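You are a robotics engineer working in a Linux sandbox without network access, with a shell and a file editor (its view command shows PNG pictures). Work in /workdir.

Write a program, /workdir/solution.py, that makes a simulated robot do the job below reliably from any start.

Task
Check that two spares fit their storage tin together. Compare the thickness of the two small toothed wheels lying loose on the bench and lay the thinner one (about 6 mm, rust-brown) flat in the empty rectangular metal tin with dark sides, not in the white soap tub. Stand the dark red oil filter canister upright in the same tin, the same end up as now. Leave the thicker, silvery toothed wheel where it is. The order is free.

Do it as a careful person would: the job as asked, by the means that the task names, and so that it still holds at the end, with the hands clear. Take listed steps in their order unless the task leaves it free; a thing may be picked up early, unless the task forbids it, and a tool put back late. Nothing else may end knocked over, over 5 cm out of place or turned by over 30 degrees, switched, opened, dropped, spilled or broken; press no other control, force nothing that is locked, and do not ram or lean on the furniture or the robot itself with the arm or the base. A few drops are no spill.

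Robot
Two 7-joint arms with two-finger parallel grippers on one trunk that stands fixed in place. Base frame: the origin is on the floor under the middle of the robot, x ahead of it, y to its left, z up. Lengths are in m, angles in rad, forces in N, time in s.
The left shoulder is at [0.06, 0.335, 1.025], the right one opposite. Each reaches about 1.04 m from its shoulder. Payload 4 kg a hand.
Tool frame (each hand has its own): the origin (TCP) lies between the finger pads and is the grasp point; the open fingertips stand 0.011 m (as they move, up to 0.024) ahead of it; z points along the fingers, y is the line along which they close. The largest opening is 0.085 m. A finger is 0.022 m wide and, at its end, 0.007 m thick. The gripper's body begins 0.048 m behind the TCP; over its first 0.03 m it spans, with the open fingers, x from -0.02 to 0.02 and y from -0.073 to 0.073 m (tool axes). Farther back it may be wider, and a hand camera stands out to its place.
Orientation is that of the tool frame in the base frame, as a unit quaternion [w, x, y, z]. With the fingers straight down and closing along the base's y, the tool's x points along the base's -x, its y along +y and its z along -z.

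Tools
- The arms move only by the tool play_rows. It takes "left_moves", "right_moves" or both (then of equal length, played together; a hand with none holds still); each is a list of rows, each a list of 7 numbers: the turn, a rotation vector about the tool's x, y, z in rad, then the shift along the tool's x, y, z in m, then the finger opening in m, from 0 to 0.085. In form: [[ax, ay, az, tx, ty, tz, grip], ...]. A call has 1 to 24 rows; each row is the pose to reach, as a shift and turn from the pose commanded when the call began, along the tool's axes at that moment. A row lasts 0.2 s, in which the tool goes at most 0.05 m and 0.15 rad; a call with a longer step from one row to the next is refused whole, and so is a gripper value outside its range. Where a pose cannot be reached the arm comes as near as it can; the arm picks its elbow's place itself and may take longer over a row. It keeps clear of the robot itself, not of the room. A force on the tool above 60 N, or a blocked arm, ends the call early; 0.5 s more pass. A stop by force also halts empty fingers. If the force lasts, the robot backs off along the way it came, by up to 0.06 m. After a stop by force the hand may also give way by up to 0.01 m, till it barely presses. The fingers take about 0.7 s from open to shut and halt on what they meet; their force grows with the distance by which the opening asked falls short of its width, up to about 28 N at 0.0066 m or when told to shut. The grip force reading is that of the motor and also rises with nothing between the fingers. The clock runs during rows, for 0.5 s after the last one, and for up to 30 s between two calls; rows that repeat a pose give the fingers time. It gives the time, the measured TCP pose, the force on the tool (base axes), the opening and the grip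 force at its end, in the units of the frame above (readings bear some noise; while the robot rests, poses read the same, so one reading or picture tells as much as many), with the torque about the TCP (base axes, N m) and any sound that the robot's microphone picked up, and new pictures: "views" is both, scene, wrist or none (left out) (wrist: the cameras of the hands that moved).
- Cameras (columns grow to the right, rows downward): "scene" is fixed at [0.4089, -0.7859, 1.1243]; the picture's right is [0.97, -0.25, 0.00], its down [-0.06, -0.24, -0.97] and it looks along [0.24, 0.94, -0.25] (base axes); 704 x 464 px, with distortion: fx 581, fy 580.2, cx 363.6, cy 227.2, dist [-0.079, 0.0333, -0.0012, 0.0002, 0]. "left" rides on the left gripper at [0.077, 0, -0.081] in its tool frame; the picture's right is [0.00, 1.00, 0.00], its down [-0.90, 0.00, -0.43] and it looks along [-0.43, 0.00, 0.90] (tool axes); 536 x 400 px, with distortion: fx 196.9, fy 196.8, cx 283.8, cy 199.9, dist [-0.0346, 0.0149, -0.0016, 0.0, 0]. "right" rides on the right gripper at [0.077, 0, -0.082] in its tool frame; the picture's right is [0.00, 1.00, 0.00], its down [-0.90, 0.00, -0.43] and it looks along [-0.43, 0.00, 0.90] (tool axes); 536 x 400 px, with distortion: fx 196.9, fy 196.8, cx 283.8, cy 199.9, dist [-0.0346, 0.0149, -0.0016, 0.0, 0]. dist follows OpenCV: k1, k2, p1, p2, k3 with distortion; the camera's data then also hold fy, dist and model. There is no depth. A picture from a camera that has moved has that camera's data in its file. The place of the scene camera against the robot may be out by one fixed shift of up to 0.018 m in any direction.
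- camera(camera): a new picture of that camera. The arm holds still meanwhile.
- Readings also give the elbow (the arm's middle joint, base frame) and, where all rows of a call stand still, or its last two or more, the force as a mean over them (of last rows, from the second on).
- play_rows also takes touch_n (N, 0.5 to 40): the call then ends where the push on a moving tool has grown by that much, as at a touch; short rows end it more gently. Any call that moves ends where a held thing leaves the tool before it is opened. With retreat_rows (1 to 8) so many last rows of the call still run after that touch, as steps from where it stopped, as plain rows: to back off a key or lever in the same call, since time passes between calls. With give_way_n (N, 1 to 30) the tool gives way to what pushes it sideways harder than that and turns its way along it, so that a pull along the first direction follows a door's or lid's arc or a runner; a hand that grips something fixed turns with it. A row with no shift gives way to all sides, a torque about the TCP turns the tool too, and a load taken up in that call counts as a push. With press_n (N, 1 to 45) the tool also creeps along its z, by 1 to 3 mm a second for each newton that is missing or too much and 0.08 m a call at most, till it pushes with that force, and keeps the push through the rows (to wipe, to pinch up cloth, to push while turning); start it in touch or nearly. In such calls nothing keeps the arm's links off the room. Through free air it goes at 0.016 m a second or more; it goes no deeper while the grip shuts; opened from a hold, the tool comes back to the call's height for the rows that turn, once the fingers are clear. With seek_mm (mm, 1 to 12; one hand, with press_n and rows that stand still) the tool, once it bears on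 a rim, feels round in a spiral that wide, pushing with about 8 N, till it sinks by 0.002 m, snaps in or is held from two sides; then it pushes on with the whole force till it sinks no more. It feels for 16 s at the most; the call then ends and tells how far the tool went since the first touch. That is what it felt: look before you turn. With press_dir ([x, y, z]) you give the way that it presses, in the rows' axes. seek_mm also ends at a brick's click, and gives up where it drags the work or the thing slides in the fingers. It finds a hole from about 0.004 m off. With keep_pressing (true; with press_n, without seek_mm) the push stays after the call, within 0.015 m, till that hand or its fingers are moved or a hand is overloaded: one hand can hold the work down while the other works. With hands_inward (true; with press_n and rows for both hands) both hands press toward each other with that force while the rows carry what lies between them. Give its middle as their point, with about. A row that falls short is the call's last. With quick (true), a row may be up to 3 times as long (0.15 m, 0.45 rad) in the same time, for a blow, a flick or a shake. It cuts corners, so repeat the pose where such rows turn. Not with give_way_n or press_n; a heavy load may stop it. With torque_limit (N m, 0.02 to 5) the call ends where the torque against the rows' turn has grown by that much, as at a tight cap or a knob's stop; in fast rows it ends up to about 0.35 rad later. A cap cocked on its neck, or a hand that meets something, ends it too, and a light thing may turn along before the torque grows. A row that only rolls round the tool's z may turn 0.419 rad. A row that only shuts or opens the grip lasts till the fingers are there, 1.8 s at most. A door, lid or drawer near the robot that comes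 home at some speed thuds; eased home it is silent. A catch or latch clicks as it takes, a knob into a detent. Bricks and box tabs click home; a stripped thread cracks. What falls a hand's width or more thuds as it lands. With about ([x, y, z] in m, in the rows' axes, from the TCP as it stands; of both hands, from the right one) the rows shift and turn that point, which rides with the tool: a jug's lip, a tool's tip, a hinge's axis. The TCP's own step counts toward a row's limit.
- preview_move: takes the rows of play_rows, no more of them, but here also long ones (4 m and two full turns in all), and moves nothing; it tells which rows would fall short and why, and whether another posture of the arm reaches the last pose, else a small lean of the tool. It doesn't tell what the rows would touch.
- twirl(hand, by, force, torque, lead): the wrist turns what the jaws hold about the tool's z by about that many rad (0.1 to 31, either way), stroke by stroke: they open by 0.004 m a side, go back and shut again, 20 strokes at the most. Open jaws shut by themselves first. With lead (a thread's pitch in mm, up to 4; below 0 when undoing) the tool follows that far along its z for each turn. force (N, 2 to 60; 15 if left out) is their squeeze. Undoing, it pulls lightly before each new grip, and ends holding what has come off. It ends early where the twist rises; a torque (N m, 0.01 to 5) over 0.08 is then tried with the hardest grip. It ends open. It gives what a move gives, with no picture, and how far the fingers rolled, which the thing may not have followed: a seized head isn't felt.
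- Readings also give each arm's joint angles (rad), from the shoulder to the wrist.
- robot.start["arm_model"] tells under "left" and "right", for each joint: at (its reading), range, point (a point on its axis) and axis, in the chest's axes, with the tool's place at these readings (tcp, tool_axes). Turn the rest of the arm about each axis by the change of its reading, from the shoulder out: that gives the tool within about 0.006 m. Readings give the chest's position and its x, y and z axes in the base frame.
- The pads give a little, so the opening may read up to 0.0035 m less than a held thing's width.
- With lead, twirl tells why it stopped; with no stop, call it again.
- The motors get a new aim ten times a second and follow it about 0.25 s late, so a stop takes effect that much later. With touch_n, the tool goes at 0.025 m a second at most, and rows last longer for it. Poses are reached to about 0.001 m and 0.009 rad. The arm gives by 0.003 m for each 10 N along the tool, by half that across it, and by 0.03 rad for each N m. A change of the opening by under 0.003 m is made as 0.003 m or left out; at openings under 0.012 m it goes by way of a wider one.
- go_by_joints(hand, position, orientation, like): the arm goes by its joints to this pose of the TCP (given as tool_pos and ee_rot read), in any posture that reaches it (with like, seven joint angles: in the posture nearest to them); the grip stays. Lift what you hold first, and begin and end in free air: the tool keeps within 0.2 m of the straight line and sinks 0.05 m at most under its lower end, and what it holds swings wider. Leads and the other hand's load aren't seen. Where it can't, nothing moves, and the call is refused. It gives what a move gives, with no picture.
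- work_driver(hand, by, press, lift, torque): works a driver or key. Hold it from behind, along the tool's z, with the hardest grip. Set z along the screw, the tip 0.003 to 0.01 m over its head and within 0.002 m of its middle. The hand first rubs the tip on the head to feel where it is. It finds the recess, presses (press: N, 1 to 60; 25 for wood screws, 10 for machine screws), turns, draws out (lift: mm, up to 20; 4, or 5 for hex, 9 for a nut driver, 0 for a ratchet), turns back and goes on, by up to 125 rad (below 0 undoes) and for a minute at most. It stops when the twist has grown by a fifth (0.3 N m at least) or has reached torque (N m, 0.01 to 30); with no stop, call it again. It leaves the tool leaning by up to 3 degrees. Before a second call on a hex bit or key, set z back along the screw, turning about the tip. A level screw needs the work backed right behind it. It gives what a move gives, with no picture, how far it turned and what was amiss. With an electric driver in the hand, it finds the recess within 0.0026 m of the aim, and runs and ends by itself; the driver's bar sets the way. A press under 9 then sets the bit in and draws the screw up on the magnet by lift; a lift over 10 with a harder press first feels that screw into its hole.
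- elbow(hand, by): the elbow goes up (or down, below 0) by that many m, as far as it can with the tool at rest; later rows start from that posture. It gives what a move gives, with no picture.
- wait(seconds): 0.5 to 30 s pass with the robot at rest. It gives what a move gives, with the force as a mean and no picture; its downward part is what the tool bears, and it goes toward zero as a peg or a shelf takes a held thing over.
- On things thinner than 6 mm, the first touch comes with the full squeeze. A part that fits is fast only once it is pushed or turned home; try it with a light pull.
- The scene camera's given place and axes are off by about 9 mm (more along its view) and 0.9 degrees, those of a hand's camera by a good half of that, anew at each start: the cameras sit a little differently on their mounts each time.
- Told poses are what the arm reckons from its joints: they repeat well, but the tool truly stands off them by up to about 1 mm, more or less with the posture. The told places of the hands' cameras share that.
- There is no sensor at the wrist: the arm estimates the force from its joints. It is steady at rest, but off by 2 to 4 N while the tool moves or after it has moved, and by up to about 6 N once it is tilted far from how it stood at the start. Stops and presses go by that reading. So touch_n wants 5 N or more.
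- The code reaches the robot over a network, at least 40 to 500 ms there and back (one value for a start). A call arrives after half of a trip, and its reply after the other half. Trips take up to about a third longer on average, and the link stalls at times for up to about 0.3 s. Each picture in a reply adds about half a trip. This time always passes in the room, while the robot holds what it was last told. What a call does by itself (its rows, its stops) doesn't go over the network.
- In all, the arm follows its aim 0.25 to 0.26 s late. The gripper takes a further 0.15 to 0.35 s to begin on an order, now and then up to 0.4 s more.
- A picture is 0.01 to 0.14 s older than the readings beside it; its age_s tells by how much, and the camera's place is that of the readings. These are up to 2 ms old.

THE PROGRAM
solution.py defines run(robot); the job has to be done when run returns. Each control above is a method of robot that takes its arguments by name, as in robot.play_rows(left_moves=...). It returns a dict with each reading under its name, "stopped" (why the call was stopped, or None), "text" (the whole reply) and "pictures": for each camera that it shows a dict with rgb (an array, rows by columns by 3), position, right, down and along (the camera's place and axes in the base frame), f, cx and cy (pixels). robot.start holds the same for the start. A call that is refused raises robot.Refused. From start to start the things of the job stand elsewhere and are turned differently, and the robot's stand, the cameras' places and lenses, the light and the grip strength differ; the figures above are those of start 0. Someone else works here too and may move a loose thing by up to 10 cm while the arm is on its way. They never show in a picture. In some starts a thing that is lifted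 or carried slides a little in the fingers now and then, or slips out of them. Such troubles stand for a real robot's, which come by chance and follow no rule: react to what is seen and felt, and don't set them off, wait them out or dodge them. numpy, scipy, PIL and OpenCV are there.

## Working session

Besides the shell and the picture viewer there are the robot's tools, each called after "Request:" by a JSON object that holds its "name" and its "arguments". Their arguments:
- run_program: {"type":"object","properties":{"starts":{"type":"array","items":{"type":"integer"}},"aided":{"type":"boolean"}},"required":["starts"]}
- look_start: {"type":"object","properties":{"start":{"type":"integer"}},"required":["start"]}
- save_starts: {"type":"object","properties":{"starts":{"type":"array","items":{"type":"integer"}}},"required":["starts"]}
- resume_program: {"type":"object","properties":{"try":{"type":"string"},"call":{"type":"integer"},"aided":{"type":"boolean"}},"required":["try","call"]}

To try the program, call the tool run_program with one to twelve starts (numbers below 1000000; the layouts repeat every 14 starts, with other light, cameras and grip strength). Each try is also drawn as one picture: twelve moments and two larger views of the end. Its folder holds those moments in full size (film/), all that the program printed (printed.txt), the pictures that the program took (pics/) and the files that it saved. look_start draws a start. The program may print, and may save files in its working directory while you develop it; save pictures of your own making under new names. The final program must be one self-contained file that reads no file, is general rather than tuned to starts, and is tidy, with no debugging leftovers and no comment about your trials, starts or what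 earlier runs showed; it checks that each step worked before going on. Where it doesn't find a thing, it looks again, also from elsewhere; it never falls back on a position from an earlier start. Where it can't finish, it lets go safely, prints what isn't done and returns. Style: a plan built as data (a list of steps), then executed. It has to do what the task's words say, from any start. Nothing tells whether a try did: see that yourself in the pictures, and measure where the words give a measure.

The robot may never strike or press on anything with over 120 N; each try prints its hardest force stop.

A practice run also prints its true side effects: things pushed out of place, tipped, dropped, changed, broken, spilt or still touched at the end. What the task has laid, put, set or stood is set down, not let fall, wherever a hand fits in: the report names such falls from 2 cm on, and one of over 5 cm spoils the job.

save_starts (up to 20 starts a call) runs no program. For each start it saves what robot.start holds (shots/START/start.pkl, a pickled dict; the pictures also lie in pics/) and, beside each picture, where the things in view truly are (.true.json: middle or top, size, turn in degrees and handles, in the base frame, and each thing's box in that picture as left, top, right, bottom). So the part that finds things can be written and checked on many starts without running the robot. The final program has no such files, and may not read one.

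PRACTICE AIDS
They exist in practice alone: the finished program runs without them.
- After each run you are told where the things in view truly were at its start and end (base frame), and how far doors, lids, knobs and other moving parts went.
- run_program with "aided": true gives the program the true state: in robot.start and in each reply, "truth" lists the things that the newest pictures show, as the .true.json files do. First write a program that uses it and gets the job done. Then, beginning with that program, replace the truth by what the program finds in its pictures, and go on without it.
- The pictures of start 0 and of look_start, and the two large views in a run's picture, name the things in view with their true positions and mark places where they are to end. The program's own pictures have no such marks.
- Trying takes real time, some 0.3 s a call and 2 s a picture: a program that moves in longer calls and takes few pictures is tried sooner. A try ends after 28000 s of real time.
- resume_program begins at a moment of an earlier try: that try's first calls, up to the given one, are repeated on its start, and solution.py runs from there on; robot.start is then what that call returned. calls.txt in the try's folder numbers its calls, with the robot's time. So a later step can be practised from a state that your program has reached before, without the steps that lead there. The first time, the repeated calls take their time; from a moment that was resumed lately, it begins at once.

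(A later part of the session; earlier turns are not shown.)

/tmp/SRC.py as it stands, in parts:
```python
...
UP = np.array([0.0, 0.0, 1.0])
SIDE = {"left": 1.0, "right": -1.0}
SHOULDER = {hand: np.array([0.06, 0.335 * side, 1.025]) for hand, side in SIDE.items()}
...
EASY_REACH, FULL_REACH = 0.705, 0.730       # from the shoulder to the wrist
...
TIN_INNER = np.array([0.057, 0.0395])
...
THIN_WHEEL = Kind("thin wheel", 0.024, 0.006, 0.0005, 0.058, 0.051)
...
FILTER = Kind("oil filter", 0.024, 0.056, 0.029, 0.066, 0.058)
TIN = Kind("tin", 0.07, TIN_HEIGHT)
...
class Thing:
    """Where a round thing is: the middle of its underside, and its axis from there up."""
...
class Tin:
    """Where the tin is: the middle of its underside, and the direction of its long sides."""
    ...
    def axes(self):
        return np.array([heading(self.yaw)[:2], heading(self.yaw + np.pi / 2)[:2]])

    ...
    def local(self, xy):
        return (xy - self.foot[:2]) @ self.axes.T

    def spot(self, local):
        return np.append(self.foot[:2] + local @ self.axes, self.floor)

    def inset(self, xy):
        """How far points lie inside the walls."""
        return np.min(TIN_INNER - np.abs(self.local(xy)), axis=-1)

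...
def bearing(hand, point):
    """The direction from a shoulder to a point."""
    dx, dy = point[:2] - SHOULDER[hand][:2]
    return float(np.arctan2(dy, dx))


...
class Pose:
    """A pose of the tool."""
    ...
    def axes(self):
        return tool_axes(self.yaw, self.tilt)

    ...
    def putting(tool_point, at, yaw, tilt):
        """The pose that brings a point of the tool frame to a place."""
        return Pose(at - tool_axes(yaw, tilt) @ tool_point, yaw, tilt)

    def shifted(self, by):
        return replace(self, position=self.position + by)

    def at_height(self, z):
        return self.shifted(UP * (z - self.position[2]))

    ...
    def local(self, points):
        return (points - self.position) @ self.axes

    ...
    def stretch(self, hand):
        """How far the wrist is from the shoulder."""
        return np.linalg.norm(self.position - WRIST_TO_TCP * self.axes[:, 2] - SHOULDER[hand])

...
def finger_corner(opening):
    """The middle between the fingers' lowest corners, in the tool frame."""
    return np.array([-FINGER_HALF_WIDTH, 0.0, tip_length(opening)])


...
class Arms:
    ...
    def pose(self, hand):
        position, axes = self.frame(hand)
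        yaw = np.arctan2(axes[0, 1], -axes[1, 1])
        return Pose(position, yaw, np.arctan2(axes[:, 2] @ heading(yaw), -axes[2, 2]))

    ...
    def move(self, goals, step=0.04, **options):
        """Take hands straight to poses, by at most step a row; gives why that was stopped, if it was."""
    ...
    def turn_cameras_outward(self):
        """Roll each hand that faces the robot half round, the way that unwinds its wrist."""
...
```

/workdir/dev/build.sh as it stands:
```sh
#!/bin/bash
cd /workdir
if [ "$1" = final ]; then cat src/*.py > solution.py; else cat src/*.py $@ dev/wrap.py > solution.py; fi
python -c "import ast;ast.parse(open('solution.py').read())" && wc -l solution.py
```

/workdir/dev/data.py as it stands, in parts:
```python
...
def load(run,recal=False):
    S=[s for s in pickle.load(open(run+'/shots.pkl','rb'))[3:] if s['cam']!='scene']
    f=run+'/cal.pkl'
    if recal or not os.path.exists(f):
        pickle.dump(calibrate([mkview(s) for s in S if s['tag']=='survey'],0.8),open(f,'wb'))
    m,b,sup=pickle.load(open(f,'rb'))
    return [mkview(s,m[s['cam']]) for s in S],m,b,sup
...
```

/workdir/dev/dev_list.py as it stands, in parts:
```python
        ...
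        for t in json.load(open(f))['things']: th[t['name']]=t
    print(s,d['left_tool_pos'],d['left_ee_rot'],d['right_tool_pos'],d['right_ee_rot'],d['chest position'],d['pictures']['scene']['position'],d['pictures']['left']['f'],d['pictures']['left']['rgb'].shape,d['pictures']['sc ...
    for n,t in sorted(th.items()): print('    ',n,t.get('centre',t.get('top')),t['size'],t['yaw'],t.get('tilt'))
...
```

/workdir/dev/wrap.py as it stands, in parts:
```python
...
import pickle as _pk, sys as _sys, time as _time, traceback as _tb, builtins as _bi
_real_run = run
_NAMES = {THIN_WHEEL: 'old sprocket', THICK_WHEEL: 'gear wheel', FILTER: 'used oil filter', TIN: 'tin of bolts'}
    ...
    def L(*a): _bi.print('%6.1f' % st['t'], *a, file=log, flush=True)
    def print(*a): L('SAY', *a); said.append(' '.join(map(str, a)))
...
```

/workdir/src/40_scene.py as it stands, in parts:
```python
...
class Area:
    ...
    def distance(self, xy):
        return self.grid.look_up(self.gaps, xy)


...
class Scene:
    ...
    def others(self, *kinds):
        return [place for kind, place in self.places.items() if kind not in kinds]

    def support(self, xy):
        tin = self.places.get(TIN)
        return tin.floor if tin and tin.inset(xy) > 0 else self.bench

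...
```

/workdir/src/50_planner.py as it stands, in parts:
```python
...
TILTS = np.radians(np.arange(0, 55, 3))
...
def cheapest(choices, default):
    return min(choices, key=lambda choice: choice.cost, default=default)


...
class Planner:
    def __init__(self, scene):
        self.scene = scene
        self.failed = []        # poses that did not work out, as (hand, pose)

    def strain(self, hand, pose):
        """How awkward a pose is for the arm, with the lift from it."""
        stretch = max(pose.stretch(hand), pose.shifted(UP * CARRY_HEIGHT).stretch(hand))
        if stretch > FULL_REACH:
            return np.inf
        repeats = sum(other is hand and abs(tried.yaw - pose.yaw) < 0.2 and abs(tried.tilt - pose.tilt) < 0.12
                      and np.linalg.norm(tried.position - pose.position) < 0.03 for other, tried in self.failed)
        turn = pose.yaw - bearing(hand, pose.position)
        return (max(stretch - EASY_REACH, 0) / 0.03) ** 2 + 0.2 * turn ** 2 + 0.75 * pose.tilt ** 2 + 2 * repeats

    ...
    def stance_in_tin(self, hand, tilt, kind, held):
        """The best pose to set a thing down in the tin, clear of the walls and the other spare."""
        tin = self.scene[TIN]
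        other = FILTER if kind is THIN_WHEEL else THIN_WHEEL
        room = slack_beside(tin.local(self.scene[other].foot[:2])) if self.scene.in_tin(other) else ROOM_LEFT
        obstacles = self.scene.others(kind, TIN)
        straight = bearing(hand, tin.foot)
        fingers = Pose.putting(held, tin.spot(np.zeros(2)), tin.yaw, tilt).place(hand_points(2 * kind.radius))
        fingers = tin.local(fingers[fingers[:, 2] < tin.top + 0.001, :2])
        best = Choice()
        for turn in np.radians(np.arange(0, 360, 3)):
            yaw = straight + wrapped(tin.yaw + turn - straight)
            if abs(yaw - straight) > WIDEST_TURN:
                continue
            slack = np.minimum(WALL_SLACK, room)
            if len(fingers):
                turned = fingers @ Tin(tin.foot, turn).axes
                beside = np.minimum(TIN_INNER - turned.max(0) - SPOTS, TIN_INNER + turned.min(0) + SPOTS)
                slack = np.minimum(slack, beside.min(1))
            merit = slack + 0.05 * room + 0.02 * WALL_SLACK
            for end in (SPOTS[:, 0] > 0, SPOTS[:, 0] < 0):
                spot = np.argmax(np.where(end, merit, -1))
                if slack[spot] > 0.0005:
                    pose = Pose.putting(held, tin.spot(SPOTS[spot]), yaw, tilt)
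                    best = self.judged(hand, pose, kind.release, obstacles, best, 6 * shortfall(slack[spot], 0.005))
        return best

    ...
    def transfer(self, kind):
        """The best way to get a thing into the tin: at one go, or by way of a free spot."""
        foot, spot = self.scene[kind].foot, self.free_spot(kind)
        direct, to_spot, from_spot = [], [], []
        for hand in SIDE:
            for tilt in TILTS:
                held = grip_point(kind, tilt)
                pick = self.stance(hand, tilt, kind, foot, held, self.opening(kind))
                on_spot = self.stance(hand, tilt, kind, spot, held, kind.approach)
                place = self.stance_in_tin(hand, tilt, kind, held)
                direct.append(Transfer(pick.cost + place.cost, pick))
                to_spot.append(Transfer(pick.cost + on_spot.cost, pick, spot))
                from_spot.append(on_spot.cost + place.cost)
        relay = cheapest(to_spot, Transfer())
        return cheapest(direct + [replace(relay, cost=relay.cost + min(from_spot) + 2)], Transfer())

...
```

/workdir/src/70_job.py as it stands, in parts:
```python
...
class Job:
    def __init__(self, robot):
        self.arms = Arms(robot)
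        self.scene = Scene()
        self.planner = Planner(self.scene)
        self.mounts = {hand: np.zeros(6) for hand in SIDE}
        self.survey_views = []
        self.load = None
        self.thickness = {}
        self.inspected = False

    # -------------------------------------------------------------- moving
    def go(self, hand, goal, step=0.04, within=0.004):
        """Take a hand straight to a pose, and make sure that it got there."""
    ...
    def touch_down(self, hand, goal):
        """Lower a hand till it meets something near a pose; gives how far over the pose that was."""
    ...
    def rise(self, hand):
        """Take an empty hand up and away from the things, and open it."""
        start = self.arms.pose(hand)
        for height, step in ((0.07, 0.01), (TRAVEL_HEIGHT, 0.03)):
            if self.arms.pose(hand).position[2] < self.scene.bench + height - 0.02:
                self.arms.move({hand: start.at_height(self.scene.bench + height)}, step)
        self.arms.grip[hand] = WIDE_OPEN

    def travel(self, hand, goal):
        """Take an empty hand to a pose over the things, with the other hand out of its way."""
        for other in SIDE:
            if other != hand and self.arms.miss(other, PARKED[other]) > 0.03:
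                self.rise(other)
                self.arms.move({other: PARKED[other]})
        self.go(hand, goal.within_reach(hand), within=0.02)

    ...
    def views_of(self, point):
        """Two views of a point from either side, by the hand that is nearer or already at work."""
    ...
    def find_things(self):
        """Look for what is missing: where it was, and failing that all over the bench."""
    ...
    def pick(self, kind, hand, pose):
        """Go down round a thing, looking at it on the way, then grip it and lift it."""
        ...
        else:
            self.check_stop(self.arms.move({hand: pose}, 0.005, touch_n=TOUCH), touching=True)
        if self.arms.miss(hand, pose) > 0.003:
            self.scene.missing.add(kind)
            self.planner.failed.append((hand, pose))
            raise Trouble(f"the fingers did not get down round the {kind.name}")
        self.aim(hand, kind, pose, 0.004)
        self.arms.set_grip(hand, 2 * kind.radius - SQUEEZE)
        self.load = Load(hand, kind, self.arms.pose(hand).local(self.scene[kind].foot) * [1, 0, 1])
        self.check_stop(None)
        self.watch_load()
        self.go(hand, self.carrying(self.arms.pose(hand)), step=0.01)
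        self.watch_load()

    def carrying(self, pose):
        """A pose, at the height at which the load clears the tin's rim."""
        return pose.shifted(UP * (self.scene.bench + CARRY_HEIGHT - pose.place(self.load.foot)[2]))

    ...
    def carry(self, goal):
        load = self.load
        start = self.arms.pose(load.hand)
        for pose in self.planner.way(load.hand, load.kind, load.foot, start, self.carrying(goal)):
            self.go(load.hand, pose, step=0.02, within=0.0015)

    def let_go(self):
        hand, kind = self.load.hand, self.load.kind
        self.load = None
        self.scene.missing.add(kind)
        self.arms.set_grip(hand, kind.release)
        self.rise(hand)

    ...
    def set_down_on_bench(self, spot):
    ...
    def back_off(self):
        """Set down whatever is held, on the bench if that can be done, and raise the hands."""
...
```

Request:
{"name": "run_program", "arguments": {"starts": [20,21,22,23,24,25,26,27,28,29,30,31], "aided": true}}

```text
start 20: the program ran to its end; ended at 144 s after 75 calls; force stops 0; side effects: none; picture: runs/011_start20/film.png
truly, at the start (base frame, m): old sprocket middle [0.723, -0.316, 0.803], turned 171.0 degrees; bolt tray top [0.808, 0.12, 0.804], turned 122.0 degrees; used oil filter middle [0.863, 0.242, 0.828], turned -137.0 degrees
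truly, at the end (base frame, m): old sprocket middle [0.811, 0.139, 0.807], turned -156.0 degrees; bolt tray top [0.808, 0.12, 0.804], turned 122.0 degrees; used oil filter middle [0.814, 0.087, 0.832], turned -150.0 degrees
truly, parts that move: thirteenth length of the rear tyre bead turns from 0 (shut) to 85 (open) degrees: -0 at the start, -0 to -0 on the way, -0 at the end; fourteenth length of the rear tyre bead turns from 0 (shut) to 85 (open) degrees: -0 at the start, -0 to -0 on the way, -0 at the end; left bench drawer slides from 0 (shut) to 330 (open) mm: 0 at the start, 0 to 0 on the way, 0 at the end; twelfth length of the rear tyre bead turns from 0 (shut) to 85 (open) degrees: -0 at the start, -0 to -0 on the way, -0 at the end; fifteenth length of the rear tyre bead turns from 0 (shut) to 85 (open) degrees: -0 at the start, -0 to -0 on the way, -0 at the end; eleventh length of the rear tyre bead turns from 0 (shut) to 85 (open) degrees: -0 at the start, -0 to -0 on the way, -0 at the end; sixteenth length of the rear tyre bead turns from 0 (shut) to 85 (open) degrees: -0 at the start, -0 to -0 on the way, -0 at the end; right bench drawer slides from 0 (shut) to 330 (open) mm: 0 at the start, 0 to 0 on the way, 0 at the end
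t=144 views=30  5/12 mm. DONE

start 21: the program ran to its end; ended at 138 s after 75 calls; force stops 0; side effects: none; picture: runs/011_start21/film.png
truly, at the start (base frame, m): old sprocket middle [0.733, -0.237, 0.803], turned 122.0 degrees; bolt tray top [0.812, -0.056, 0.804], turned -4.0 degrees; used oil filter middle [0.838, 0.216, 0.828], turned 11.0 degrees; gear wheel middle [0.7, -0.02, 0.806], turned -90.0 degrees; tin of bolts middle [0.812, -0.056, 0.814], turned -4.0 degrees
truly, at the end (base frame, m): old sprocket middle [0.793, -0.056, 0.807], turned 154.0 degrees; bolt tray top [0.812, -0.056, 0.804], turned -4.0 degrees; used oil filter middle [0.843, -0.047, 0.832], turned -6.0 degrees
truly, parts that move: fourteenth length of the rear tyre bead turns from 0 (shut) to 85 (open) degrees: -0 at the start, -0 to -0 on the way, -0 at the end; thirteenth length of the rear tyre bead turns from 0 (shut) to 85 (open) degrees: -0 at the start, -0 to -0 on the way, -0 at the end; left bench drawer slides from 0 (shut) to 330 (open) mm: 0 at the start, 0 to 0 on the way, 0 at the end; fifteenth length of the rear tyre bead turns from 0 (shut) to 85 (open) degrees: -0 at the start, -0 to -0 on the way, -0 at the end
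t=137 views=30  6/12 mm. DONE

start 22: the program ran to its end; ended at 171 s after 112 calls; force stops 0; side effects: none; picture: runs/011_start22/film.png
truly, at the start (base frame, m): old sprocket middle [0.808, -0.338, 0.803], turned -19.0 degrees; bolt tray top [0.838, -0.016, 0.804], turned 79.0 degrees; used oil filter middle [0.69, 0.086, 0.828], turned -61.0 degrees; gear wheel middle [0.7, -0.12, 0.806], turned -90.0 degrees
truly, at the end (base frame, m): old sprocket middle [0.846, -0.035, 0.807], turned -43.0 degrees; used oil filter middle [0.832, 0.014, 0.832], turned -63.0 degrees
truly, parts that move: thirteenth length of the rear tyre bead turns from 0 (shut) to 85 (open) degrees: -0 at the start, -0 to -0 on the way, -0 at the end; fourteenth length of the rear tyre bead turns from 0 (shut) to 85 (open) degrees: -0 at the start, -0 to -0 on the way, -0 at the end; left bench drawer slides from 0 (shut) to 330 (open) mm: 0 at the start, 0 to 0 on the way, 0 at the end; twelfth length of the rear tyre bead turns from 0 (shut) to 85 (open) degrees: -0 at the start, -0 to -0 on the way, -0 at the end; new inner tube valve pin slides from 0 (shut) to 2 (open) mm: -0 at the start, -0 to -0 on the way, -0 at the end; fifteenth length of the rear tyre bead turns from 0 (shut) to 85 (open) degrees: -0 at the start, -0 to -0 on the way, -0 at the end
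t=171 views=43  5/11 mm. W slipped. W slipped. DONE

start 23: the program ran to its end; ended at 137 s after 74 calls; force stops 0; side effects: none; picture: runs/011_start23/film.png
truly, at the start (base frame, m): old sprocket middle [0.892, -0.347, 0.803], turned 133.0 degrees; bolt tray top [0.767, -0.003, 0.804], turned -83.0 degrees; used oil filter middle [0.852, 0.114, 0.828], turned 167.0 degrees; gear wheel middle [0.75, -0.12, 0.806], turned -90.0 degrees
truly, at the end (base frame, m): old sprocket middle [0.782, -0.016, 0.807], turned 146.0 degrees; bolt tray top [0.767, -0.003, 0.804], turned -83.0 degrees; used oil filter middle [0.752, 0.025, 0.832], turned 158.0 degrees
truly, parts that move: thirteenth length of the rear tyre bead turns from 0 (shut) to 85 (open) degrees: -0 at the start, -0 to -0 on the way, -0 at the end; left bench drawer slides from 0 (shut) to 330 (open) mm: 0 at the start, 0 to 0 on the way, 0 at the end; fourteenth length of the rear tyre bead turns from 0 (shut) to 85 (open) degrees: -0 at the start, -0 to -0 on the way, -0 at the end; twelfth length of the rear tyre bead turns from 0 (shut) to 85 (open) degrees: -0 at the start, -0 to -0 on the way, -0 at the end; fifteenth length of the rear tyre bead turns from 0 (shut) to 85 (open) degrees: -0 at the start, -0 to -0 on the way, -0 at the end; eleventh length of the rear tyre bead turns from 0 (shut) to 85 (open) degrees: -0 at the start, -0 to -0 on the way, -0 at the end; sixteenth length of the rear tyre bead turns from 0 (shut) to 85 (open) degrees: -0 at the start, -0 to -0 on the way, -0 at the end; new inner tube valve pin slides from 0 (shut) to 2 (open) mm: -0 at the start, -0 to -0 on the way, -0 at the end
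t=137 views=30  8/13 mm. DONE

start 24: the program ran to its end; ended at 189 s after 128 calls; force stops 0; side effects: none; picture: runs/011_start24/film.png
truly, at the start (base frame, m): old sprocket middle [0.89, -0.285, 0.803], turned -91.0 degrees; bolt tray top [0.881, 0.062, 0.804], turned -122.0 degrees; used oil filter middle [0.833, 0.321, 0.828], turned 11.0 degrees
truly, at the end (base frame, m): old sprocket middle [0.883, 0.042, 0.807], turned -80.0 degrees; bolt tray top [0.881, 0.062, 0.804], turned -122.0 degrees; used oil filter middle [0.885, 0.094, 0.832], turned -7.0 degrees
truly, parts that move: fourteenth length of the rear tyre bead turns from 0 (shut) to 85 (open) degrees: -0 at the start, -0 to -0 on the way, -0 at the end; left bench drawer slides from 0 (shut) to 330 (open) mm: 0 at the start, 0 to 0 on the way, 0 at the end; thirteenth length of the rear tyre bead turns from 0 (shut) to 85 (open) degrees: -0 at the start, -0 to -0 on the way, -0 at the end; fifteenth length of the rear tyre bead turns from 0 (shut) to 85 (open) degrees: -0 at the start, -0 to -0 on the way, -0 at the end; twelfth length of the rear tyre bead turns from 0 (shut) to 85 (open) degrees: -0 at the start, -0 to -0 on the way, -0 at the end; sixteenth length of the rear tyre bead turns from 0 (shut) to 85 (open) degrees: -0 at the start, -0 to -0 on the way, -0 at the end; new inner tube valve pin slides from 0 (shut) to 2 (open) mm: -0 at the start, -0 to -0 on the way, -0 at the end; eleventh length of the rear tyre bead turns from 0 (shut) to 85 (open) degrees: -0 at the start, -0 to -0 on the way, -0 at the end
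t=189 views=46  6/12 mm. W moved. W could not be set down in the tin. W slipped. DONE

start 25: the program ran to its end; ended at 153 s after 97 calls; force stops 0; side effects: none; picture: runs/011_start25/film.png
truly, at the start (base frame, m): old sprocket middle [0.655, -0.258, 0.803], turned -152.0 degrees; bolt tray top [0.772, 0.07, 0.804], turned -173.0 degrees; used oil filter middle [0.69, 0.171, 0.828], turned -140.0 degrees; gear wheel middle [0.7, -0.12, 0.806], turned -90.0 degrees
truly, at the end (base frame, m): old sprocket middle [0.759, 0.056, 0.807], turned 175.0 degrees; bolt tray top [0.772, 0.07, 0.804], turned -173.0 degrees; used oil filter middle [0.801, 0.086, 0.832], turned -146.0 degrees
truly, parts that move: thirteenth length of the rear tyre bead turns from 0 (shut) to 85 (open) degrees: -0 at the start, -0 to -0 on the way, -0 at the end; left bench drawer slides from 0 (shut) to 330 (open) mm: 0 at the start, 0 to 0 on the way, 0 at the end; twelfth length of the rear tyre bead turns from 0 (shut) to 85 (open) degrees: -0 at the start, -0 to -0 on the way, -0 at the end; fourteenth length of the rear tyre bead turns from 0 (shut) to 85 (open) degrees: -0 at the start, -0 to -0 on the way, -0 at the end
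t=153 views=37  6/12 mm. W slipped. DONE

start 26: the program ran to its end; ended at 155 s after 81 calls; force stops 0; side effects: none; picture: runs/011_start26/film.png
truly, at the start (base frame, m): old sprocket middle [0.648, 0.013, 0.803], turned -141.0 degrees; bolt tray top [0.717, 0.176, 0.804], turned 32.0 degrees; used oil filter middle [0.65, 0.29, 0.828], turned 45.0 degrees
truly, at the end (base frame, m): old sprocket middle [0.71, 0.156, 0.807], turned -174.0 degrees; bolt tray top [0.717, 0.177, 0.804], turned 32.0 degrees; used oil filter middle [0.735, 0.198, 0.832], turned 57.0 degrees
truly, parts that move: fourteenth length of the rear tyre bead turns from 0 (shut) to 85 (open) degrees: -0 at the start, -0 to -0 on the way, -0 at the end; thirteenth length of the rear tyre bead turns from 0 (shut) to 85 (open) degrees: -0 at the start, -0 to -0 on the way, -0 at the end; fifteenth length of the rear tyre bead turns from 0 (shut) to 85 (open) degrees: -0 at the start, -0 to -0 on the way, -0 at the end; left bench drawer slides from 0 (shut) to 330 (open) mm: 0 at the start, 0 to 0 on the way, 0 at the end; twelfth length of the rear tyre bead turns from 0 (shut) to 85 (open) degrees: -0 at the start, -0 to -0 on the way, -0 at the end; sixteenth length of the rear tyre bead turns from 0 (shut) to 85 (open) degrees: -0 at the start, -0 to -0 on the way, -0 at the end; eleventh length of the rear tyre bead turns from 0 (shut) to 85 (open) degrees: -0 at the start, -0 to -0 on the way, -0 at the end
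t=155 views=32  6/12 mm. W moved. F slipped. DONE

start 27: the program ran to its end; ended at 117 s after 75 calls; force stops 0; side effects: none; picture: runs/011_start27/film.png
truly, at the start (base frame, m): old sprocket middle [0.72, -0.342, 0.803], turned -111.0 degrees; bolt tray top [0.677, 0.04, 0.804], turned -6.0 degrees; used oil filter middle [0.682, 0.228, 0.828], turned -33.0 degrees; tin of bolts middle [0.677, 0.04, 0.814], turned -6.0 degrees
truly, at the end (base frame, m): old sprocket middle [0.656, 0.042, 0.807], turned -77.0 degrees; bolt tray top [0.677, 0.04, 0.804], turned -6.0 degrees; used oil filter middle [0.707, 0.048, 0.832], turned -48.0 degrees
truly, parts that move: fourteenth length of the rear tyre bead turns from 0 (shut) to 85 (open) degrees: -0 at the start, -0 to -0 on the way, -0 at the end; thirteenth length of the rear tyre bead turns from 0 (shut) to 85 (open) degrees: -0 at the start, -0 to -0 on the way, -0 at the end; left bench drawer slides from 0 (shut) to 330 (open) mm: 0 at the start, 0 to 0 on the way, 0 at the end; fifteenth length of the rear tyre bead turns from 0 (shut) to 85 (open) degrees: -0 at the start, -0 to -0 on the way, -0 at the end; twelfth length of the rear tyre bead turns from 0 (shut) to 85 (open) degrees: -0 at the start, -0 to -0 on the way, -0 at the end; right bench drawer slides from 0 (shut) to 330 (open) mm: 0 at the start, 0 to 0 on the way, 0 at the end
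t=117 views=30  7/12 mm. DONE

start 28: the program ran to its end; ended at 194 s after 104 calls; force stops 0; side effects: none; picture: runs/011_start28/film.png
truly, at the start (base frame, m): old sprocket middle [0.607, -0.265, 0.803], turned -174.0 degrees; bolt tray top [0.73, -0.19, 0.804], turned -111.0 degrees; used oil filter middle [0.732, 0.123, 0.828], turned 56.0 degrees; gear wheel middle [0.65, -0.07, 0.806], turned -90.0 degrees; tin of bolts middle [0.73, -0.19, 0.814], turned -111.0 degrees
truly, at the end (base frame, m): old sprocket middle [0.738, -0.171, 0.807], turned -151.0 degrees; bolt tray top [0.73, -0.19, 0.804], turned -111.0 degrees; used oil filter middle [0.73, -0.222, 0.832], turned 31.0 degrees
truly, parts that move: thirteenth length of the rear tyre bead turns from 0 (shut) to 85 (open) degrees: -0 at the start, -0 to -0 on the way, -0 at the end; left bench drawer slides from 0 (shut) to 330 (open) mm: 0 at the start, 0 to 0 on the way, 0 at the end; fourteenth length of the rear tyre bead turns from 0 (shut) to 85 (open) degrees: -0 at the start, -0 to -0 on the way, -0 at the end; twelfth length of the rear tyre bead turns from 0 (shut) to 85 (open) degrees: -0 at the start, -0 to -0 on the way, -0 at the end; eleventh length of the rear tyre bead turns from 0 (shut) to 85 (open) degrees: -0 at the start, -0 to -0 on the way, -0 at the end; fifteenth length of the rear tyre bead turns from 0 (shut) to 85 (open) degrees: -0 at the start, -0 to -0 on the way, -0 at the end; new inner tube valve pin slides from 0 (shut) to 2 (open) mm: -0 at the start, -0 to -0 on the way, -0 at the end
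t=194 views=40  6/12 mm. the fingers did not get down round W. F slipped. DONE

start 29: the program ran to its end; ended at 202 s after 132 calls; force stops 0; side effects: none; picture: runs/011_start29/film.png
truly, at the start (base frame, m): old sprocket middle [0.632, -0.217, 0.803], turned -34.0 degrees; bolt tray top [0.757, 0.074, 0.804], turned -83.0 degrees; used oil filter middle [0.627, 0.304, 0.828], turned 11.0 degrees; gear wheel middle [0.65, -0.02, 0.806], turned -90.0 degrees; tin of bolts middle [0.757, 0.074, 0.814], turned -83.0 degrees
truly, at the end (base frame, m): old sprocket middle [0.767, 0.09, 0.807], turned 3.0 degrees; bolt tray top [0.757, 0.074, 0.804], turned -83.0 degrees; used oil filter middle [0.747, 0.042, 0.832], turned -9.0 degrees
truly, parts that move: fourteenth length of the rear tyre bead turns from 0 (shut) to 85 (open) degrees: -0 at the start, -0 to -0 on the way, -0 at the end; thirteenth length of the rear tyre bead turns from 0 (shut) to 85 (open) degrees: -0 at the start, -0 to -0 on the way, -0 at the end; fifteenth length of the rear tyre bead turns from 0 (shut) to 85 (open) degrees: -0 at the start, -0 to -0 on the way, -0 at the end; left bench drawer slides from 0 (shut) to 330 (open) mm: 0 at the start, 0 to 0 on the way, 0 at the end; twelfth length of the rear tyre bead turns from 0 (shut) to 85 (open) degrees: -0 at the start, -0 to -0 on the way, -0 at the end; sixteenth length of the rear tyre bead turns from 0 (shut) to 85 (open) degrees: -0 at the start, -0 to -0 on the way, -0 at the end; eleventh length of the rear tyre bead turns from 0 (shut) to 85 (open) degrees: -0 at the start, -0 to -0 on the way, -0 at the end; right bench drawer slides from 0 (shut) to 330 (open) mm: 0 at the start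, 0 to 0 on the way, 0 at the end
t=202 views=49  6/12 mm. W slipped. W slipped. F slipped. DONE

start 30: the program ran to its end; ended at 167 s after 86 calls; force stops 0; side effects: none; picture: runs/011_start30/film.png
truly, at the start (base frame, m): old sprocket middle [0.703, -0.165, 0.803], turned 159.0 degrees; bolt tray top [0.852, -0.054, 0.804], turned 180.0 degrees; used oil filter middle [0.892, 0.289, 0.828], turned 49.0 degrees; gear wheel middle [0.75, -0.07, 0.806], turned -90.0 degrees
truly, at the end (base frame, m): old sprocket middle [0.871, -0.051, 0.807], turned -165.0 degrees; bolt tray top [0.852, -0.054, 0.804], turned 180.0 degrees; used oil filter middle [0.822, -0.066, 0.832], turned 25.0 degrees
truly, parts that move: left bench drawer slides from 0 (shut) to 330 (open) mm: 0 at the start, 0 to 0 on the way, 0 at the end; thirteenth length of the rear tyre bead turns from 0 (shut) to 85 (open) degrees: -0 at the start, -0 to -0 on the way, -0 at the end; fourteenth length of the rear tyre bead turns from 0 (shut) to 85 (open) degrees: -0 at the start, -0 to -0 on the way, -0 at the end; twelfth length of the rear tyre bead turns from 0 (shut) to 85 (open) degrees: -0 at the start, -0 to -0 on the way, -0 at the end; fifteenth length of the rear tyre bead turns from 0 (shut) to 85 (open) degrees: -0 at the start, -0 to -0 on the way, -0 at the end; eleventh length of the rear tyre bead turns from 0 (shut) to 85 (open) degrees: -0 at the start, -0 to -0 on the way, -0 at the end; tenth length of the rear tyre bead turns from 0 (shut) to 85 (open) degrees: -0 at the start, -0 to -0 on the way, -0 at the end
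t=166 views=33  6/12 mm. W moved. DONE

start 31: the program ran to its end; ended at 233 s after 148 calls; force stops 0; side effects: none; picture: runs/011_start31/film.png
truly, at the start (base frame, m): old sprocket middle [0.72, -0.18, 0.803], turned -100.0 degrees; bolt tray top [0.847, 0.239, 0.804], turned -175.0 degrees; used oil filter middle [0.771, 0.098, 0.828], turned -161.0 degrees; tin of bolts middle [0.847, 0.239, 0.814], turned -175.0 degrees
truly, at the end (base frame, m): old sprocket middle [0.866, 0.237, 0.807], turned -108.0 degrees; bolt tray top [0.847, 0.239, 0.804], turned -175.0 degrees; used oil filter middle [0.816, 0.249, 0.832], turned -158.0 degrees
truly, parts that move: left bench drawer slides from 0 (shut) to 330 (open) mm: 0 at the start, 0 to 0 on the way, 0 at the end; thirteenth length of the rear tyre bead turns from 0 (shut) to 85 (open) degrees: -0 at the start, -0 to -0 on the way, -0 at the end; fourteenth length of the rear tyre bead turns from 0 (shut) to 85 (open) degrees: -0 at the start, -0 to -0 on the way, -0 at the end; twelfth length of the rear tyre bead turns from 0 (shut) to 85 (open) degrees: -0 at the start, -0 to -0 on the way, -0 at the end
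t=233 views=54  6/12 mm. W moved. W slipped. W slipped. F slipped. DONE
```

```bash
cd /workdir; grep -n "could not" runs/011_start24/log.txt; grep -B26 -A8 "could not be set" runs/011_start24/log.txt | cut -c1-190; echo; grep -B14 -A6 "did not get down" runs/011_start28/log.txt | cut -c1-190
```

```text
66:  68.5 SAY Trying to lay the thin wheel flat in the tin: the thin wheel could not be set down in the tin.
  39.8    SEEN thin wheel [ 0.8893 -0.2851  0.8038] match 0.75 lean 0 err [-0.7 -0.1  0.8] 0
  41.3 pick right 4 [ 0.8817 -0.2856  0.8575] [ 3.4 42.1] w 0.0584 F [0.7, -3.7, -0.6] str 0.619 
  43.5 pick/touch_down right 8 [ 0.8812 -0.2859  0.8279] [ 3.4 42. ] w 0.0584 F [-0.7, -1.7, -0.3] str 0.617 
  47.0 pick/touch_down right 20 [ 0.8815 -0.2857  0.8213] [ 3.4 42. ] w 0.0584 F [0.0, -3.2, 1.1] str 0.617 STOP row 14 : the force on the tool changed by as mu
  48.1 pick right 3 [ 0.8815 -0.2853  0.8229] [ 3.4 42.1] w 0.0584 F [-1.0, -2.1, -1.5] str 0.616 
  48.1 VIEW 14 pick/aim
  48.1    SEEN thin wheel [ 0.9116 -0.3752  0.8038] match 0.77 lean 0 err [-0.4  0.8  0.8] 0
  48.1 SAY Trying to lay the thin wheel flat in the tin: the thin wheel is not where it was.
  50.7 back_off/rise right 7 [ 0.881  -0.285   0.8711] [ 3.3 42.1] w 0.0584 F [-0.9, -1.1, -2.5] str 0.620 
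  52.1 back_off/rise right 4 [ 0.8815 -0.2861  0.9306] [ 3.3 42. ] w 0.0584 F [0.3, -0.7, -1.4] str 0.631 
  54.4 pick/travel right 5 [ 0.9042 -0.3744  0.9499] [-2.2 41.8] w 0.0584 F [-0.4, -0.6, -0.7] str 0.657 
  54.4 VIEW 15 pick/aim
  54.4    SEEN thin wheel [ 0.9121 -0.376   0.8038] match 0.81 lean 0 err [0.1 0.  0.8] 0
  55.9 pick right 4 [ 0.9046 -0.3755  0.8908] [-3.1 42.3] w 0.0584 F [-0.3, -3.6, -2.6] str 0.644 
  55.9 VIEW 16 pick/aim
  55.9    SEEN thin wheel [ 0.9119 -0.3761  0.8038] match 0.78 lean 0 err [-0.1 -0.1  0.8] 0
  57.5 pick right 4 [ 0.9038 -0.376   0.8577] [-2.6 42. ] w 0.0584 F [-0.4, -2.2, -1.2] str 0.641 
  59.7 pick/touch_down right 8 [ 0.9036 -0.3757  0.828 ] [-2.5 41.6] w 0.0584 F [-0.2, -2.2, -0.2] str 0.640 
  63.0 pick/touch_down right 20 [ 0.9043 -0.3751  0.8212] [-2.5 42.2] w 0.0584 F [0.0, -1.7, 0.6] str 0.638 STOP row 14 : the force on the tool changed by as mu
  64.2 pick right 3 [ 0.9039 -0.3767  0.8228] [-3.  42.2] w 0.0584 F [-0.6, -1.7, -1.1] str 0.638 
  64.2 VIEW 17 pick/aim
  64.2    SEEN thin wheel [ 0.9119 -0.3758  0.8038] match 0.73 lean 0 err [-0.1  0.2  0.8] 0
  66.4 pick/set_grip right 2 [ 0.9039 -0.3765  0.823 ] [-3.1 41.8] w 0.048 F [0.0, -2.1, -1.2] str 0.639 
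  66.4 VIEW 18 pick/watch_load
  68.5 pick right 7 [ 0.9039 -0.3764  0.8643] [-3.1 41.8] w 0.048 F [-0.6, -1.6, -3.0] str 0.642 
  68.5 VIEW 19 pick/watch_load
  68.5 SAY Trying to lay the thin wheel flat in the tin: the thin wheel could not be set down in the tin.
  73.8 back_off/set_down_on_bench/carry right 22 [ 0.7985 -0.0013  0.8602] [24.3 41.8] w 0.0476 F [-0.5, -1.9, -1.8] str 0.608 
  75.0 back_off/set_down_on_bench/carry right 3 [ 0.7985 -0.0016  0.8647] [24.3 41.7] w 0.0476 F [0.9, -1.1, -2.4] str 0.608 
  77.0 back_off/set_down_on_bench/carry right 7 [0.7532 0.0854 0.8639] [31.7 42. ] w 0.0468 F [0.2, -2.8, -1.9] str 0.608 
  79.6 ff/set_down_on_bench/set_down/touch_down right 10 [0.7533 0.0858 0.8281] [31.1 41.9] w 0.0468 F [-0.1, -2.3, -0.6] str 0.605 
  82.7 ff/set_down_on_bench/set_down/touch_down right 20 [0.7535 0.0856 0.8242] [31.2 41.6] w 0.0468 F [0.5, -3.1, -1.2] str 0.606 STOP row 13 : the force on the tool changed by as mu
  84.3 t_down_on_bench/set_down/let_go/set_grip right 2 [0.7536 0.0856 0.8242] [31.2 41.6] w 0.0512 F [0.7, -3.3, -1.8] str 0.606 
  86.3 f/set_down_on_bench/set_down/let_go/rise right 7 [0.753  0.086  0.8709] [31.2 41.5] w 0.0512 F [0.3, -2.7, -1.1] str 0.611 
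  87.7 f/set_down_on_bench/set_down/let_go/rise right 4 [0.7537 0.0856 0.9311] [31.2 41.7] w 0.0512 F [1.3, -2.8, -0.6] str 0.621 

  40.2 VIEW 10 compare_wheels/inspect
  42.9 compare_wheels/inspect/travel right 6 [ 0.5411 -0.2122  0.923 ] [ 7.6 35.8] w 0.0853 F [1.4, 0.8, 3.5] str 0.350 
  42.9 VIEW 11 compare_wheels/inspect
  42.9    SEEN thin wheel [ 0.6076 -0.2646  0.8029] match 0.75 lean 0 err [ 0.6  0.4 -0.1] 0
  42.9 SAY The brown wheel is about 6 mm thick, the silvery one about 12 mm.
  47.4 pick/travel right 8 [ 0.6076 -0.2642  0.9498] [ 0.5 -0.1] w 0.0584 F [1.4, 1.6, 2.2] str 0.600 
  47.4 VIEW 12 pick/aim
  47.4    SEEN thin wheel [ 0.6078 -0.2643  0.8029] match 0.78 lean 0 err [ 0.8  0.7 -0.1] 0
  49.7 pick right 4 [ 0.6074 -0.2644  0.8878] [ 0.5 -0.1] w 0.0584 F [-0.4, 0.0, 1.6] str 0.579 
  49.7 VIEW 13 pick/aim
  49.7    SEEN thin wheel [ 0.6078 -0.2642  0.8029] match 0.78 lean 0 err [ 0.8  0.8 -0.1] 0
  52.0 pick right 4 [ 0.6079 -0.2643  0.8539] [1. 0.] w 0.0584 F [-0.2, 2.4, 0.5] str 0.570 
  54.4 pick/touch_down right 8 [ 0.6084 -0.2643  0.8255] [ 0.6 -0. ] w 0.0584 F [-0.3, 1.1, 3.3] str 0.564 
  56.4 pick/touch_down right 21 [ 0.6082 -0.2635  0.8256] [0.3 0.2] w 0.058 F [0.1, 0.9, 3.7] str 0.562 STOP row 5 ( the force on the tool changed by as muc
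  56.4 SAY Trying to lay the thin wheel flat in the tin: the fingers did not get down round the thin wheel.
  58.7 back_off/rise right 7 [ 0.6083 -0.2649  0.8697] [0.5 0.2] w 0.0584 F [-1.7, 0.4, 2.9] str 0.573 
  60.6 back_off/rise right 5 [ 0.6079 -0.2628  0.93  ] [0.5 0.1] w 0.0584 F [-0.1, 0.6, 2.4] str 0.592 
  63.5 inspect/travel right 8 [ 0.5559 -0.3319  0.9236] [ 7.4 35.5] w 0.0853 F [-2.6, 1.2, 4.2] str 0.352 
  63.5 VIEW 14 inspect
  66.1 inspect/travel right 6 [ 0.541  -0.2124  0.9231] [ 7.4 35.5] w 0.0853 F [-2.2, 0.3, 3.0] str 0.352 
  66.1 VIEW 15 inspect
```

```bash
cd /workdir; grep -A12 "did not get down" runs/011_start28/log.txt | grep SEEN | cut -c1-190; grep -h "STOP.*held" runs/01*/log.txt | cut -c1-110; cat runs/011_start28/calls.txt | head -5
```

```text
  66.1    SEEN thin wheel [ 0.6149 -0.321   0.8029] match 0.78 lean 0 err [ 0.9  1.  -0.1] 0
  70.9    SEEN thin wheel [ 0.6153 -0.3209  0.8029] match 0.77 lean 0 err [ 1.3  1.1 -0.1] 0
  59.0 _run_module_as_main/_run_code/put_in_tin/set_down_in_tin/carry right 12 [ 0.6966 -0.2466  0.8618] [ 7.8
  83.5 _run_module_as_main/_run_code/put_in_tin/pick right 7 [ 0.707  -0.2837  0.8625] [4.4 0.2] w 0.0384 F [-
  60.3 set_down_in_tin/carry right 18 [ 0.8243 -0.1708  0.8647] [-4.2 30.1] w 0.0403 F [-0.8, -2.1, -0.6] str 
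  84.2 pick right 7 [ 0.8211 -0.203   0.8577] [ 9.4 29.8] w 0.0388 F [-0.1, -0.9, -1.2] str 0.627 STOP row 5 (
 113.3 pick left 7 [0.7583 0.0907 0.8657] [-19.1  32.7] w 0.0364 F [-0.3, -0.5, 0.9] str 0.582 STOP row 5 (the
  61.4 set_down_in_tin/carry left 11 [ 0.7064 -0.1804  0.8653] [-53.4  27.4] w 0.0396 F [0.8, -2.4, -0.9] str 
 136.1 set_down_in_tin/carry left 9 [0.7335 0.2011 0.892 ] [-9.9  3. ] w 0.0384 F [1.5, -0.4, 0.6] str 0.693 S
 126.7 pick right 7 [0.7271 0.1207 0.8958] [34.3 24.2] w 0.0396 F [1.0, -0.2, 2.4] str 0.698 STOP row 6 ( the 
  57.7 pick left 7 [ 0.6317 -0.2166  0.8623] [-44.2  18. ] w 0.0367 F [0.6, -2.9, 1.0] str 0.711 STOP row 5 (t
  93.3 set_down_in_tin/carry left 19 [ 0.6608 -0.1479  0.8652] [-34.5  18.2] w 0.0403 F [0.8, -1.2, -1.7] str 
 158.5 pick left 7 [0.6225 0.3031 0.89  ] [-3.2 12.1] w 0.04 F [-0.7, -1.3, 0.5] str 0.526 STOP row 5 (the hel
  76.2 pick left 7 [ 0.7533 -0.2238  0.8648] [-38.8  39.1] w 0.0397 F [1.4, 0.9, -0.5] str 0.700 STOP row 6 (t
 113.0 set_down_in_tin/carry left 7 [ 0.7926 -0.1347  0.8651] [-40.4  38.7] w 0.0405 F [1.4, 0.3, -1.2] str 0.
 189.9 set_down_in_tin/carry left 10 [0.796  0.1975 0.8936] [-11.4  14.8] w 0.0405 F [0.3, -2.4, -0.7] str 0.6
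1 3.4 s play_rows
2 6.1 s play_rows
3 6.4 s camera
4 7.0 s camera
5 9.9 s play_rows
```

```bash
cd /workdir; python - <<'E'
import pickle
s=pickle.load(open('shots/0/start.pkl','rb'))
for h in ('left','right'): print([j['range'] for j in s['arm_model'][h]['joints']] if 'joints' in s['arm_model'][h] else s['arm_model'][h])
E
cat > dev/exp5.py <<'E'


def _prepare(robot, L, truth):
    import builtins
    rng = np.random.default_rng(int(abs(robot.start['left_tool_pos'][0]) * 1e4))
    job = Job(robot); sc = job.scene; out = []
    job.arms.turn_cameras_outward(); job.find_things()
    N = {THIN_WHEEL: 'old sprocket', FILTER: 'used oil filter'}
    def state(k):
        t = truth[N[k]]; tin = true_tin(); c = np.array(t['centre'])
        return f"{np.round(tin.local(c[:2]) * 1000)} z{(c[2] - .8) * 1000:.0f} t{t['tilt']}"
    def true_tin():
        t = truth['bolt tray']; return Tin(np.array(t['top']) - UP * .004, np.radians(t['yaw']))
    def look(k):
        job.views_of(np.array(truth[N[k]]['centre'])); job.views_of(np.array(truth[N[k]]['centre'])) if np.linalg.norm(np.array(truth[N[k]]['centre']) - sc[k].middle) > 0.05 else 0
    def sync(k):
        sc.places[k] = Thing(k, np.array(truth[N[k]]['centre']) - UP * k.height / 2); sc.missing.clear(); t = true_tin(); sc[TIN].foot[:2] = t.foot[:2]; sc[TIN].yaw = t.yaw
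    def drop(k, inset):
        for _ in range(8):
            try:
                sync(k); T = job.planner.transfer(k)
                if T.pick is None or T.cost == np.inf: out.append('noplan'); return None
                job.pick(k, T.pick.hand, T.pick.pose); tin = sc[TIN]; h = T.pick.hand
                if T.spot is not None: job.set_down_on_bench(T.spot); look(k); continue
                for _ in range(200):
                    ax = rng.integers(2); loc = rng.uniform(-1, 1, 2) * (TIN_INNER - 0.012); loc[ax] = rng.choice([-1, 1]) * (TIN_INNER[ax] + 0.0015 - inset)
                    p = job.arms.pose(h); goal = job.carrying(Pose.putting(job.load.foot, tin.spot(loc), bearing(h, tin.foot), p.tilt))
                    if goal.stretch(h) < 0.725 and min(o.distance(tin.spot(loc)[:2]) for o in sc.others(k, TIN, THIN_WHEEL)) > 0.06 and sc.off_bench.distance(tin.spot(loc)[:2]) > 0.07: break
                job.carry(goal); job.let_go(); look(k)
                out.append(f'| drop {k.name[:3]} {np.round(loc * 1000)} -> {state(k)}')
                return tin.axes[ax] * np.sign(loc[ax])
            except Trouble as e:
                L('TROUBLE', e); job.back_off(); look(k)
    def drag(shift):
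        k = THIN_WHEEL; c = np.array(truth[N[k]]['centre']); tin0 = true_tin()
        h = min(SIDE, key=lambda h: np.linalg.norm(c - SHOULDER[h])); to = np.append(c[:2] + shift, 0); to[2] = sc.support(to[:2]) + 0.006
        for tilt in TILTS:
            a = Pose.putting(finger_corner(0) * [min(1, tilt / 0.1), 1, 1], c + UP * 0.003, bearing(h, c), tilt); b = a.shifted(to - c - UP * 0.003)
            if max(a.shifted(UP * .04).stretch(h), b.shifted(UP * .04).stretch(h)) < 0.715: break
        job.arms.grip[h] = 0.0; job.travel(h, a.at_height(0.94)); job.go(h, a.shifted(UP * 0.03))
        off = job.touch_down(h, a.shifted(UP * 0.008)) + 0.008
        s = job.arms.move({h: b.shifted(-UP * 0.003)}, 0.003); F = job.arms.readings[h + '_force']
        job.rise(h); look(k)
        out.append(f'| drag {np.round(tin0.axes @ shift * 1000)} t{np.degrees(tilt):.0f} off{off * 1000:.0f} F{F[2]} {s or ""}-> {state(k)} tin {np.round((true_tin().foot - tin0.foot)[:2] * 1000)}')
    try:
        n = drop(THIN_WHEEL, -rng.uniform(0.003, 0.02))
        for _ in range(2):
            if truth[N[THIN_WHEEL]]['tilt'] > 3: drag(n * 0.025)
        if truth[N[THIN_WHEEL]]['tilt'] <= 3 and true_tin().inset(np.array(truth[N[THIN_WHEEL]]['centre'])[:2]) < 0: n = drop(THIN_WHEEL, rng.uniform(0.003, 0.02))
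        for _ in range(2):
            tin = true_tin(); loc = tin.local(np.array(truth[N[THIN_WHEEL]]['centre'])[:2])
            if truth[N[THIN_WHEEL]]['centre'][2] > 0.809: drag((np.clip(loc, -TIN_INNER + 0.036, TIN_INNER - 0.036) - loc) @ tin.axes)
        tin = true_tin(); loc = tin.local(np.array(truth[N[THIN_WHEEL]]['centre'])[:2])
        drag((np.array([-0.028 if loc[0] > 0.02 or -0.02 < loc[0] < 0 else 0.028, 0]) - loc) @ tin.axes); sync(THIN_WHEEL)
        drop(FILTER, rng.uniform(-0.02, 0.02))
    except Trouble as e:
        out.append(str(e))
    builtins.print(*out)
    globals()['_real_run'] = lambda robot: None
E
python - <<'E'
s=open('/workdir/src/50_planner.py').read()
s=s.replace('''        self.failed = []        # poses that did not work out, as (hand, pose)
''','''        self.failed = []        # poses that did not work out, as (hand, pose)
        self.reserve = 0.0      # of reach and of room, kept back while planning ahead
''')
s=s.replace("        if stretch > FULL_REACH:\n            return np.inf","        if stretch > FULL_REACH - 2 * self.reserve:\n            return np.inf")
s=s.replace("fingers[:, 2] < tin.top + 0.001, :2]","fingers[:, 2] < tin.top - 0.0005 + self.reserve, :2]")
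s=s.replace("if slack[spot] > 0.0005:","if slack[spot] > self.reserve / 2:")
s=s.replace('''        direct, to_spot, from_spot = [], [], []
''','''        direct, to_spot, from_spot = [], [], []
        self.reserve = 0.002
''')
s=s.replace('''        relay = cheapest(to_spot''','''        self.reserve = 0.0
        relay = cheapest(to_spot''')
open('/workdir/src/50_planner.py','w').write(s)
s=open('/workdir/src/70_job.py').read()
s=s.replace('''        self.inspected = False
        if kind is THIN_WHEEL:''','''        self.inspected, off = False, 0.0
        if kind is THIN_WHEEL:''')
s=s.replace("self.arms.pose(hand).local(self.scene[kind].foot) * [1, 0, 1])","self.arms.pose(hand).local(self.scene[kind].foot + UP * off) * [1, 0, 1])")
open('/workdir/src/70_job.py','w').write(s)
E
dev/build.sh dev/exp5.py
```

```text
{'at': [0.02094, 0.48869, -0.52953, 1.32139, 0.24365, 1.39365, 2.60002], 'range': [[-3.05433, 3.05433], [-2.19911, 2.19911], [-3.05433, 3.05433], [0.03491, 2.53073], [-3.05433, 3.05433], [-2.04204, 2.04204], [-3.05433, 3.05433]], 'point': [[0.06, 0.33, -0.1284], [0.0601, 0.3354, 0.0], [0.159, 0.3397, 0.1858], [0.2548, 0.3322, 0.373], [0.4277, 0.221, 0.3381], [0.517, 0.1671, 0.3197], [0.5172, 0.1669, 0.1522]], 'axis': [[0.0, 0.0, -1.0], [0.0209, 0.9998, 0.0], [0.4693, -0.0098, 0.883], [0.464, 0.8535, -0.2371], [0.8439, -0.5073, -0.1746], [0.5153, 0.857, 0.0005], [0.0016, -0.0004, -1.0]], 'slides': [False, False, False, False, False, False, False], 'tcp': [0.5174, 0.1668, 0.0102], 'tool_axes': [[-1.0, -0.0003, -0.0016], [-0.0003, 1.0, -0.0004], [0.0016, -0.0004, -1.0]]}
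{'at': [2.13419, -0.52116, 1.26397, 1.60378, 0.49951, 1.69157, 2.29371], 'range': [[-3.05433, 3.05433], [-2.19911, 2.19911], [-3.05433, 3.05433], [0.03491, 2.53073], [-3.05433, 3.05433], [-2.04204, 2.04204], [-3.05433, 3.05433]], 'point': [[0.06, -0.33, -0.1284], [0.0645, -0.3271, 0.0], [0.1259, -0.4123, 0.1824], [0.1774, -0.4974, 0.3679], [0.3099, -0.3389, 0.3963], [0.3793, -0.26, 0.4092], [0.3794, -0.2599, 0.2417]], 'axis': [[0.0, 0.0, 1.0], [-0.8455, -0.534, 0.0], [-0.2659, 0.421, -0.8672], [-0.6968, 0.5377, 0.4747], [-0.657, -0.744, -0.1217], [-0.7495, 0.662, -0.0009], [-0.0014, -0.0002, 1.0]], 'slides': [False, False, False, False, False, False, False], 'tcp': [0.3796, -0.2598, 0.0997], 'tool_axes': [[-1.0, 0.0005, -0.0014], [0.0005, 1.0, 0.0002], [0.0014, 0.0002, -1.0]]}
1514 solution.py
```

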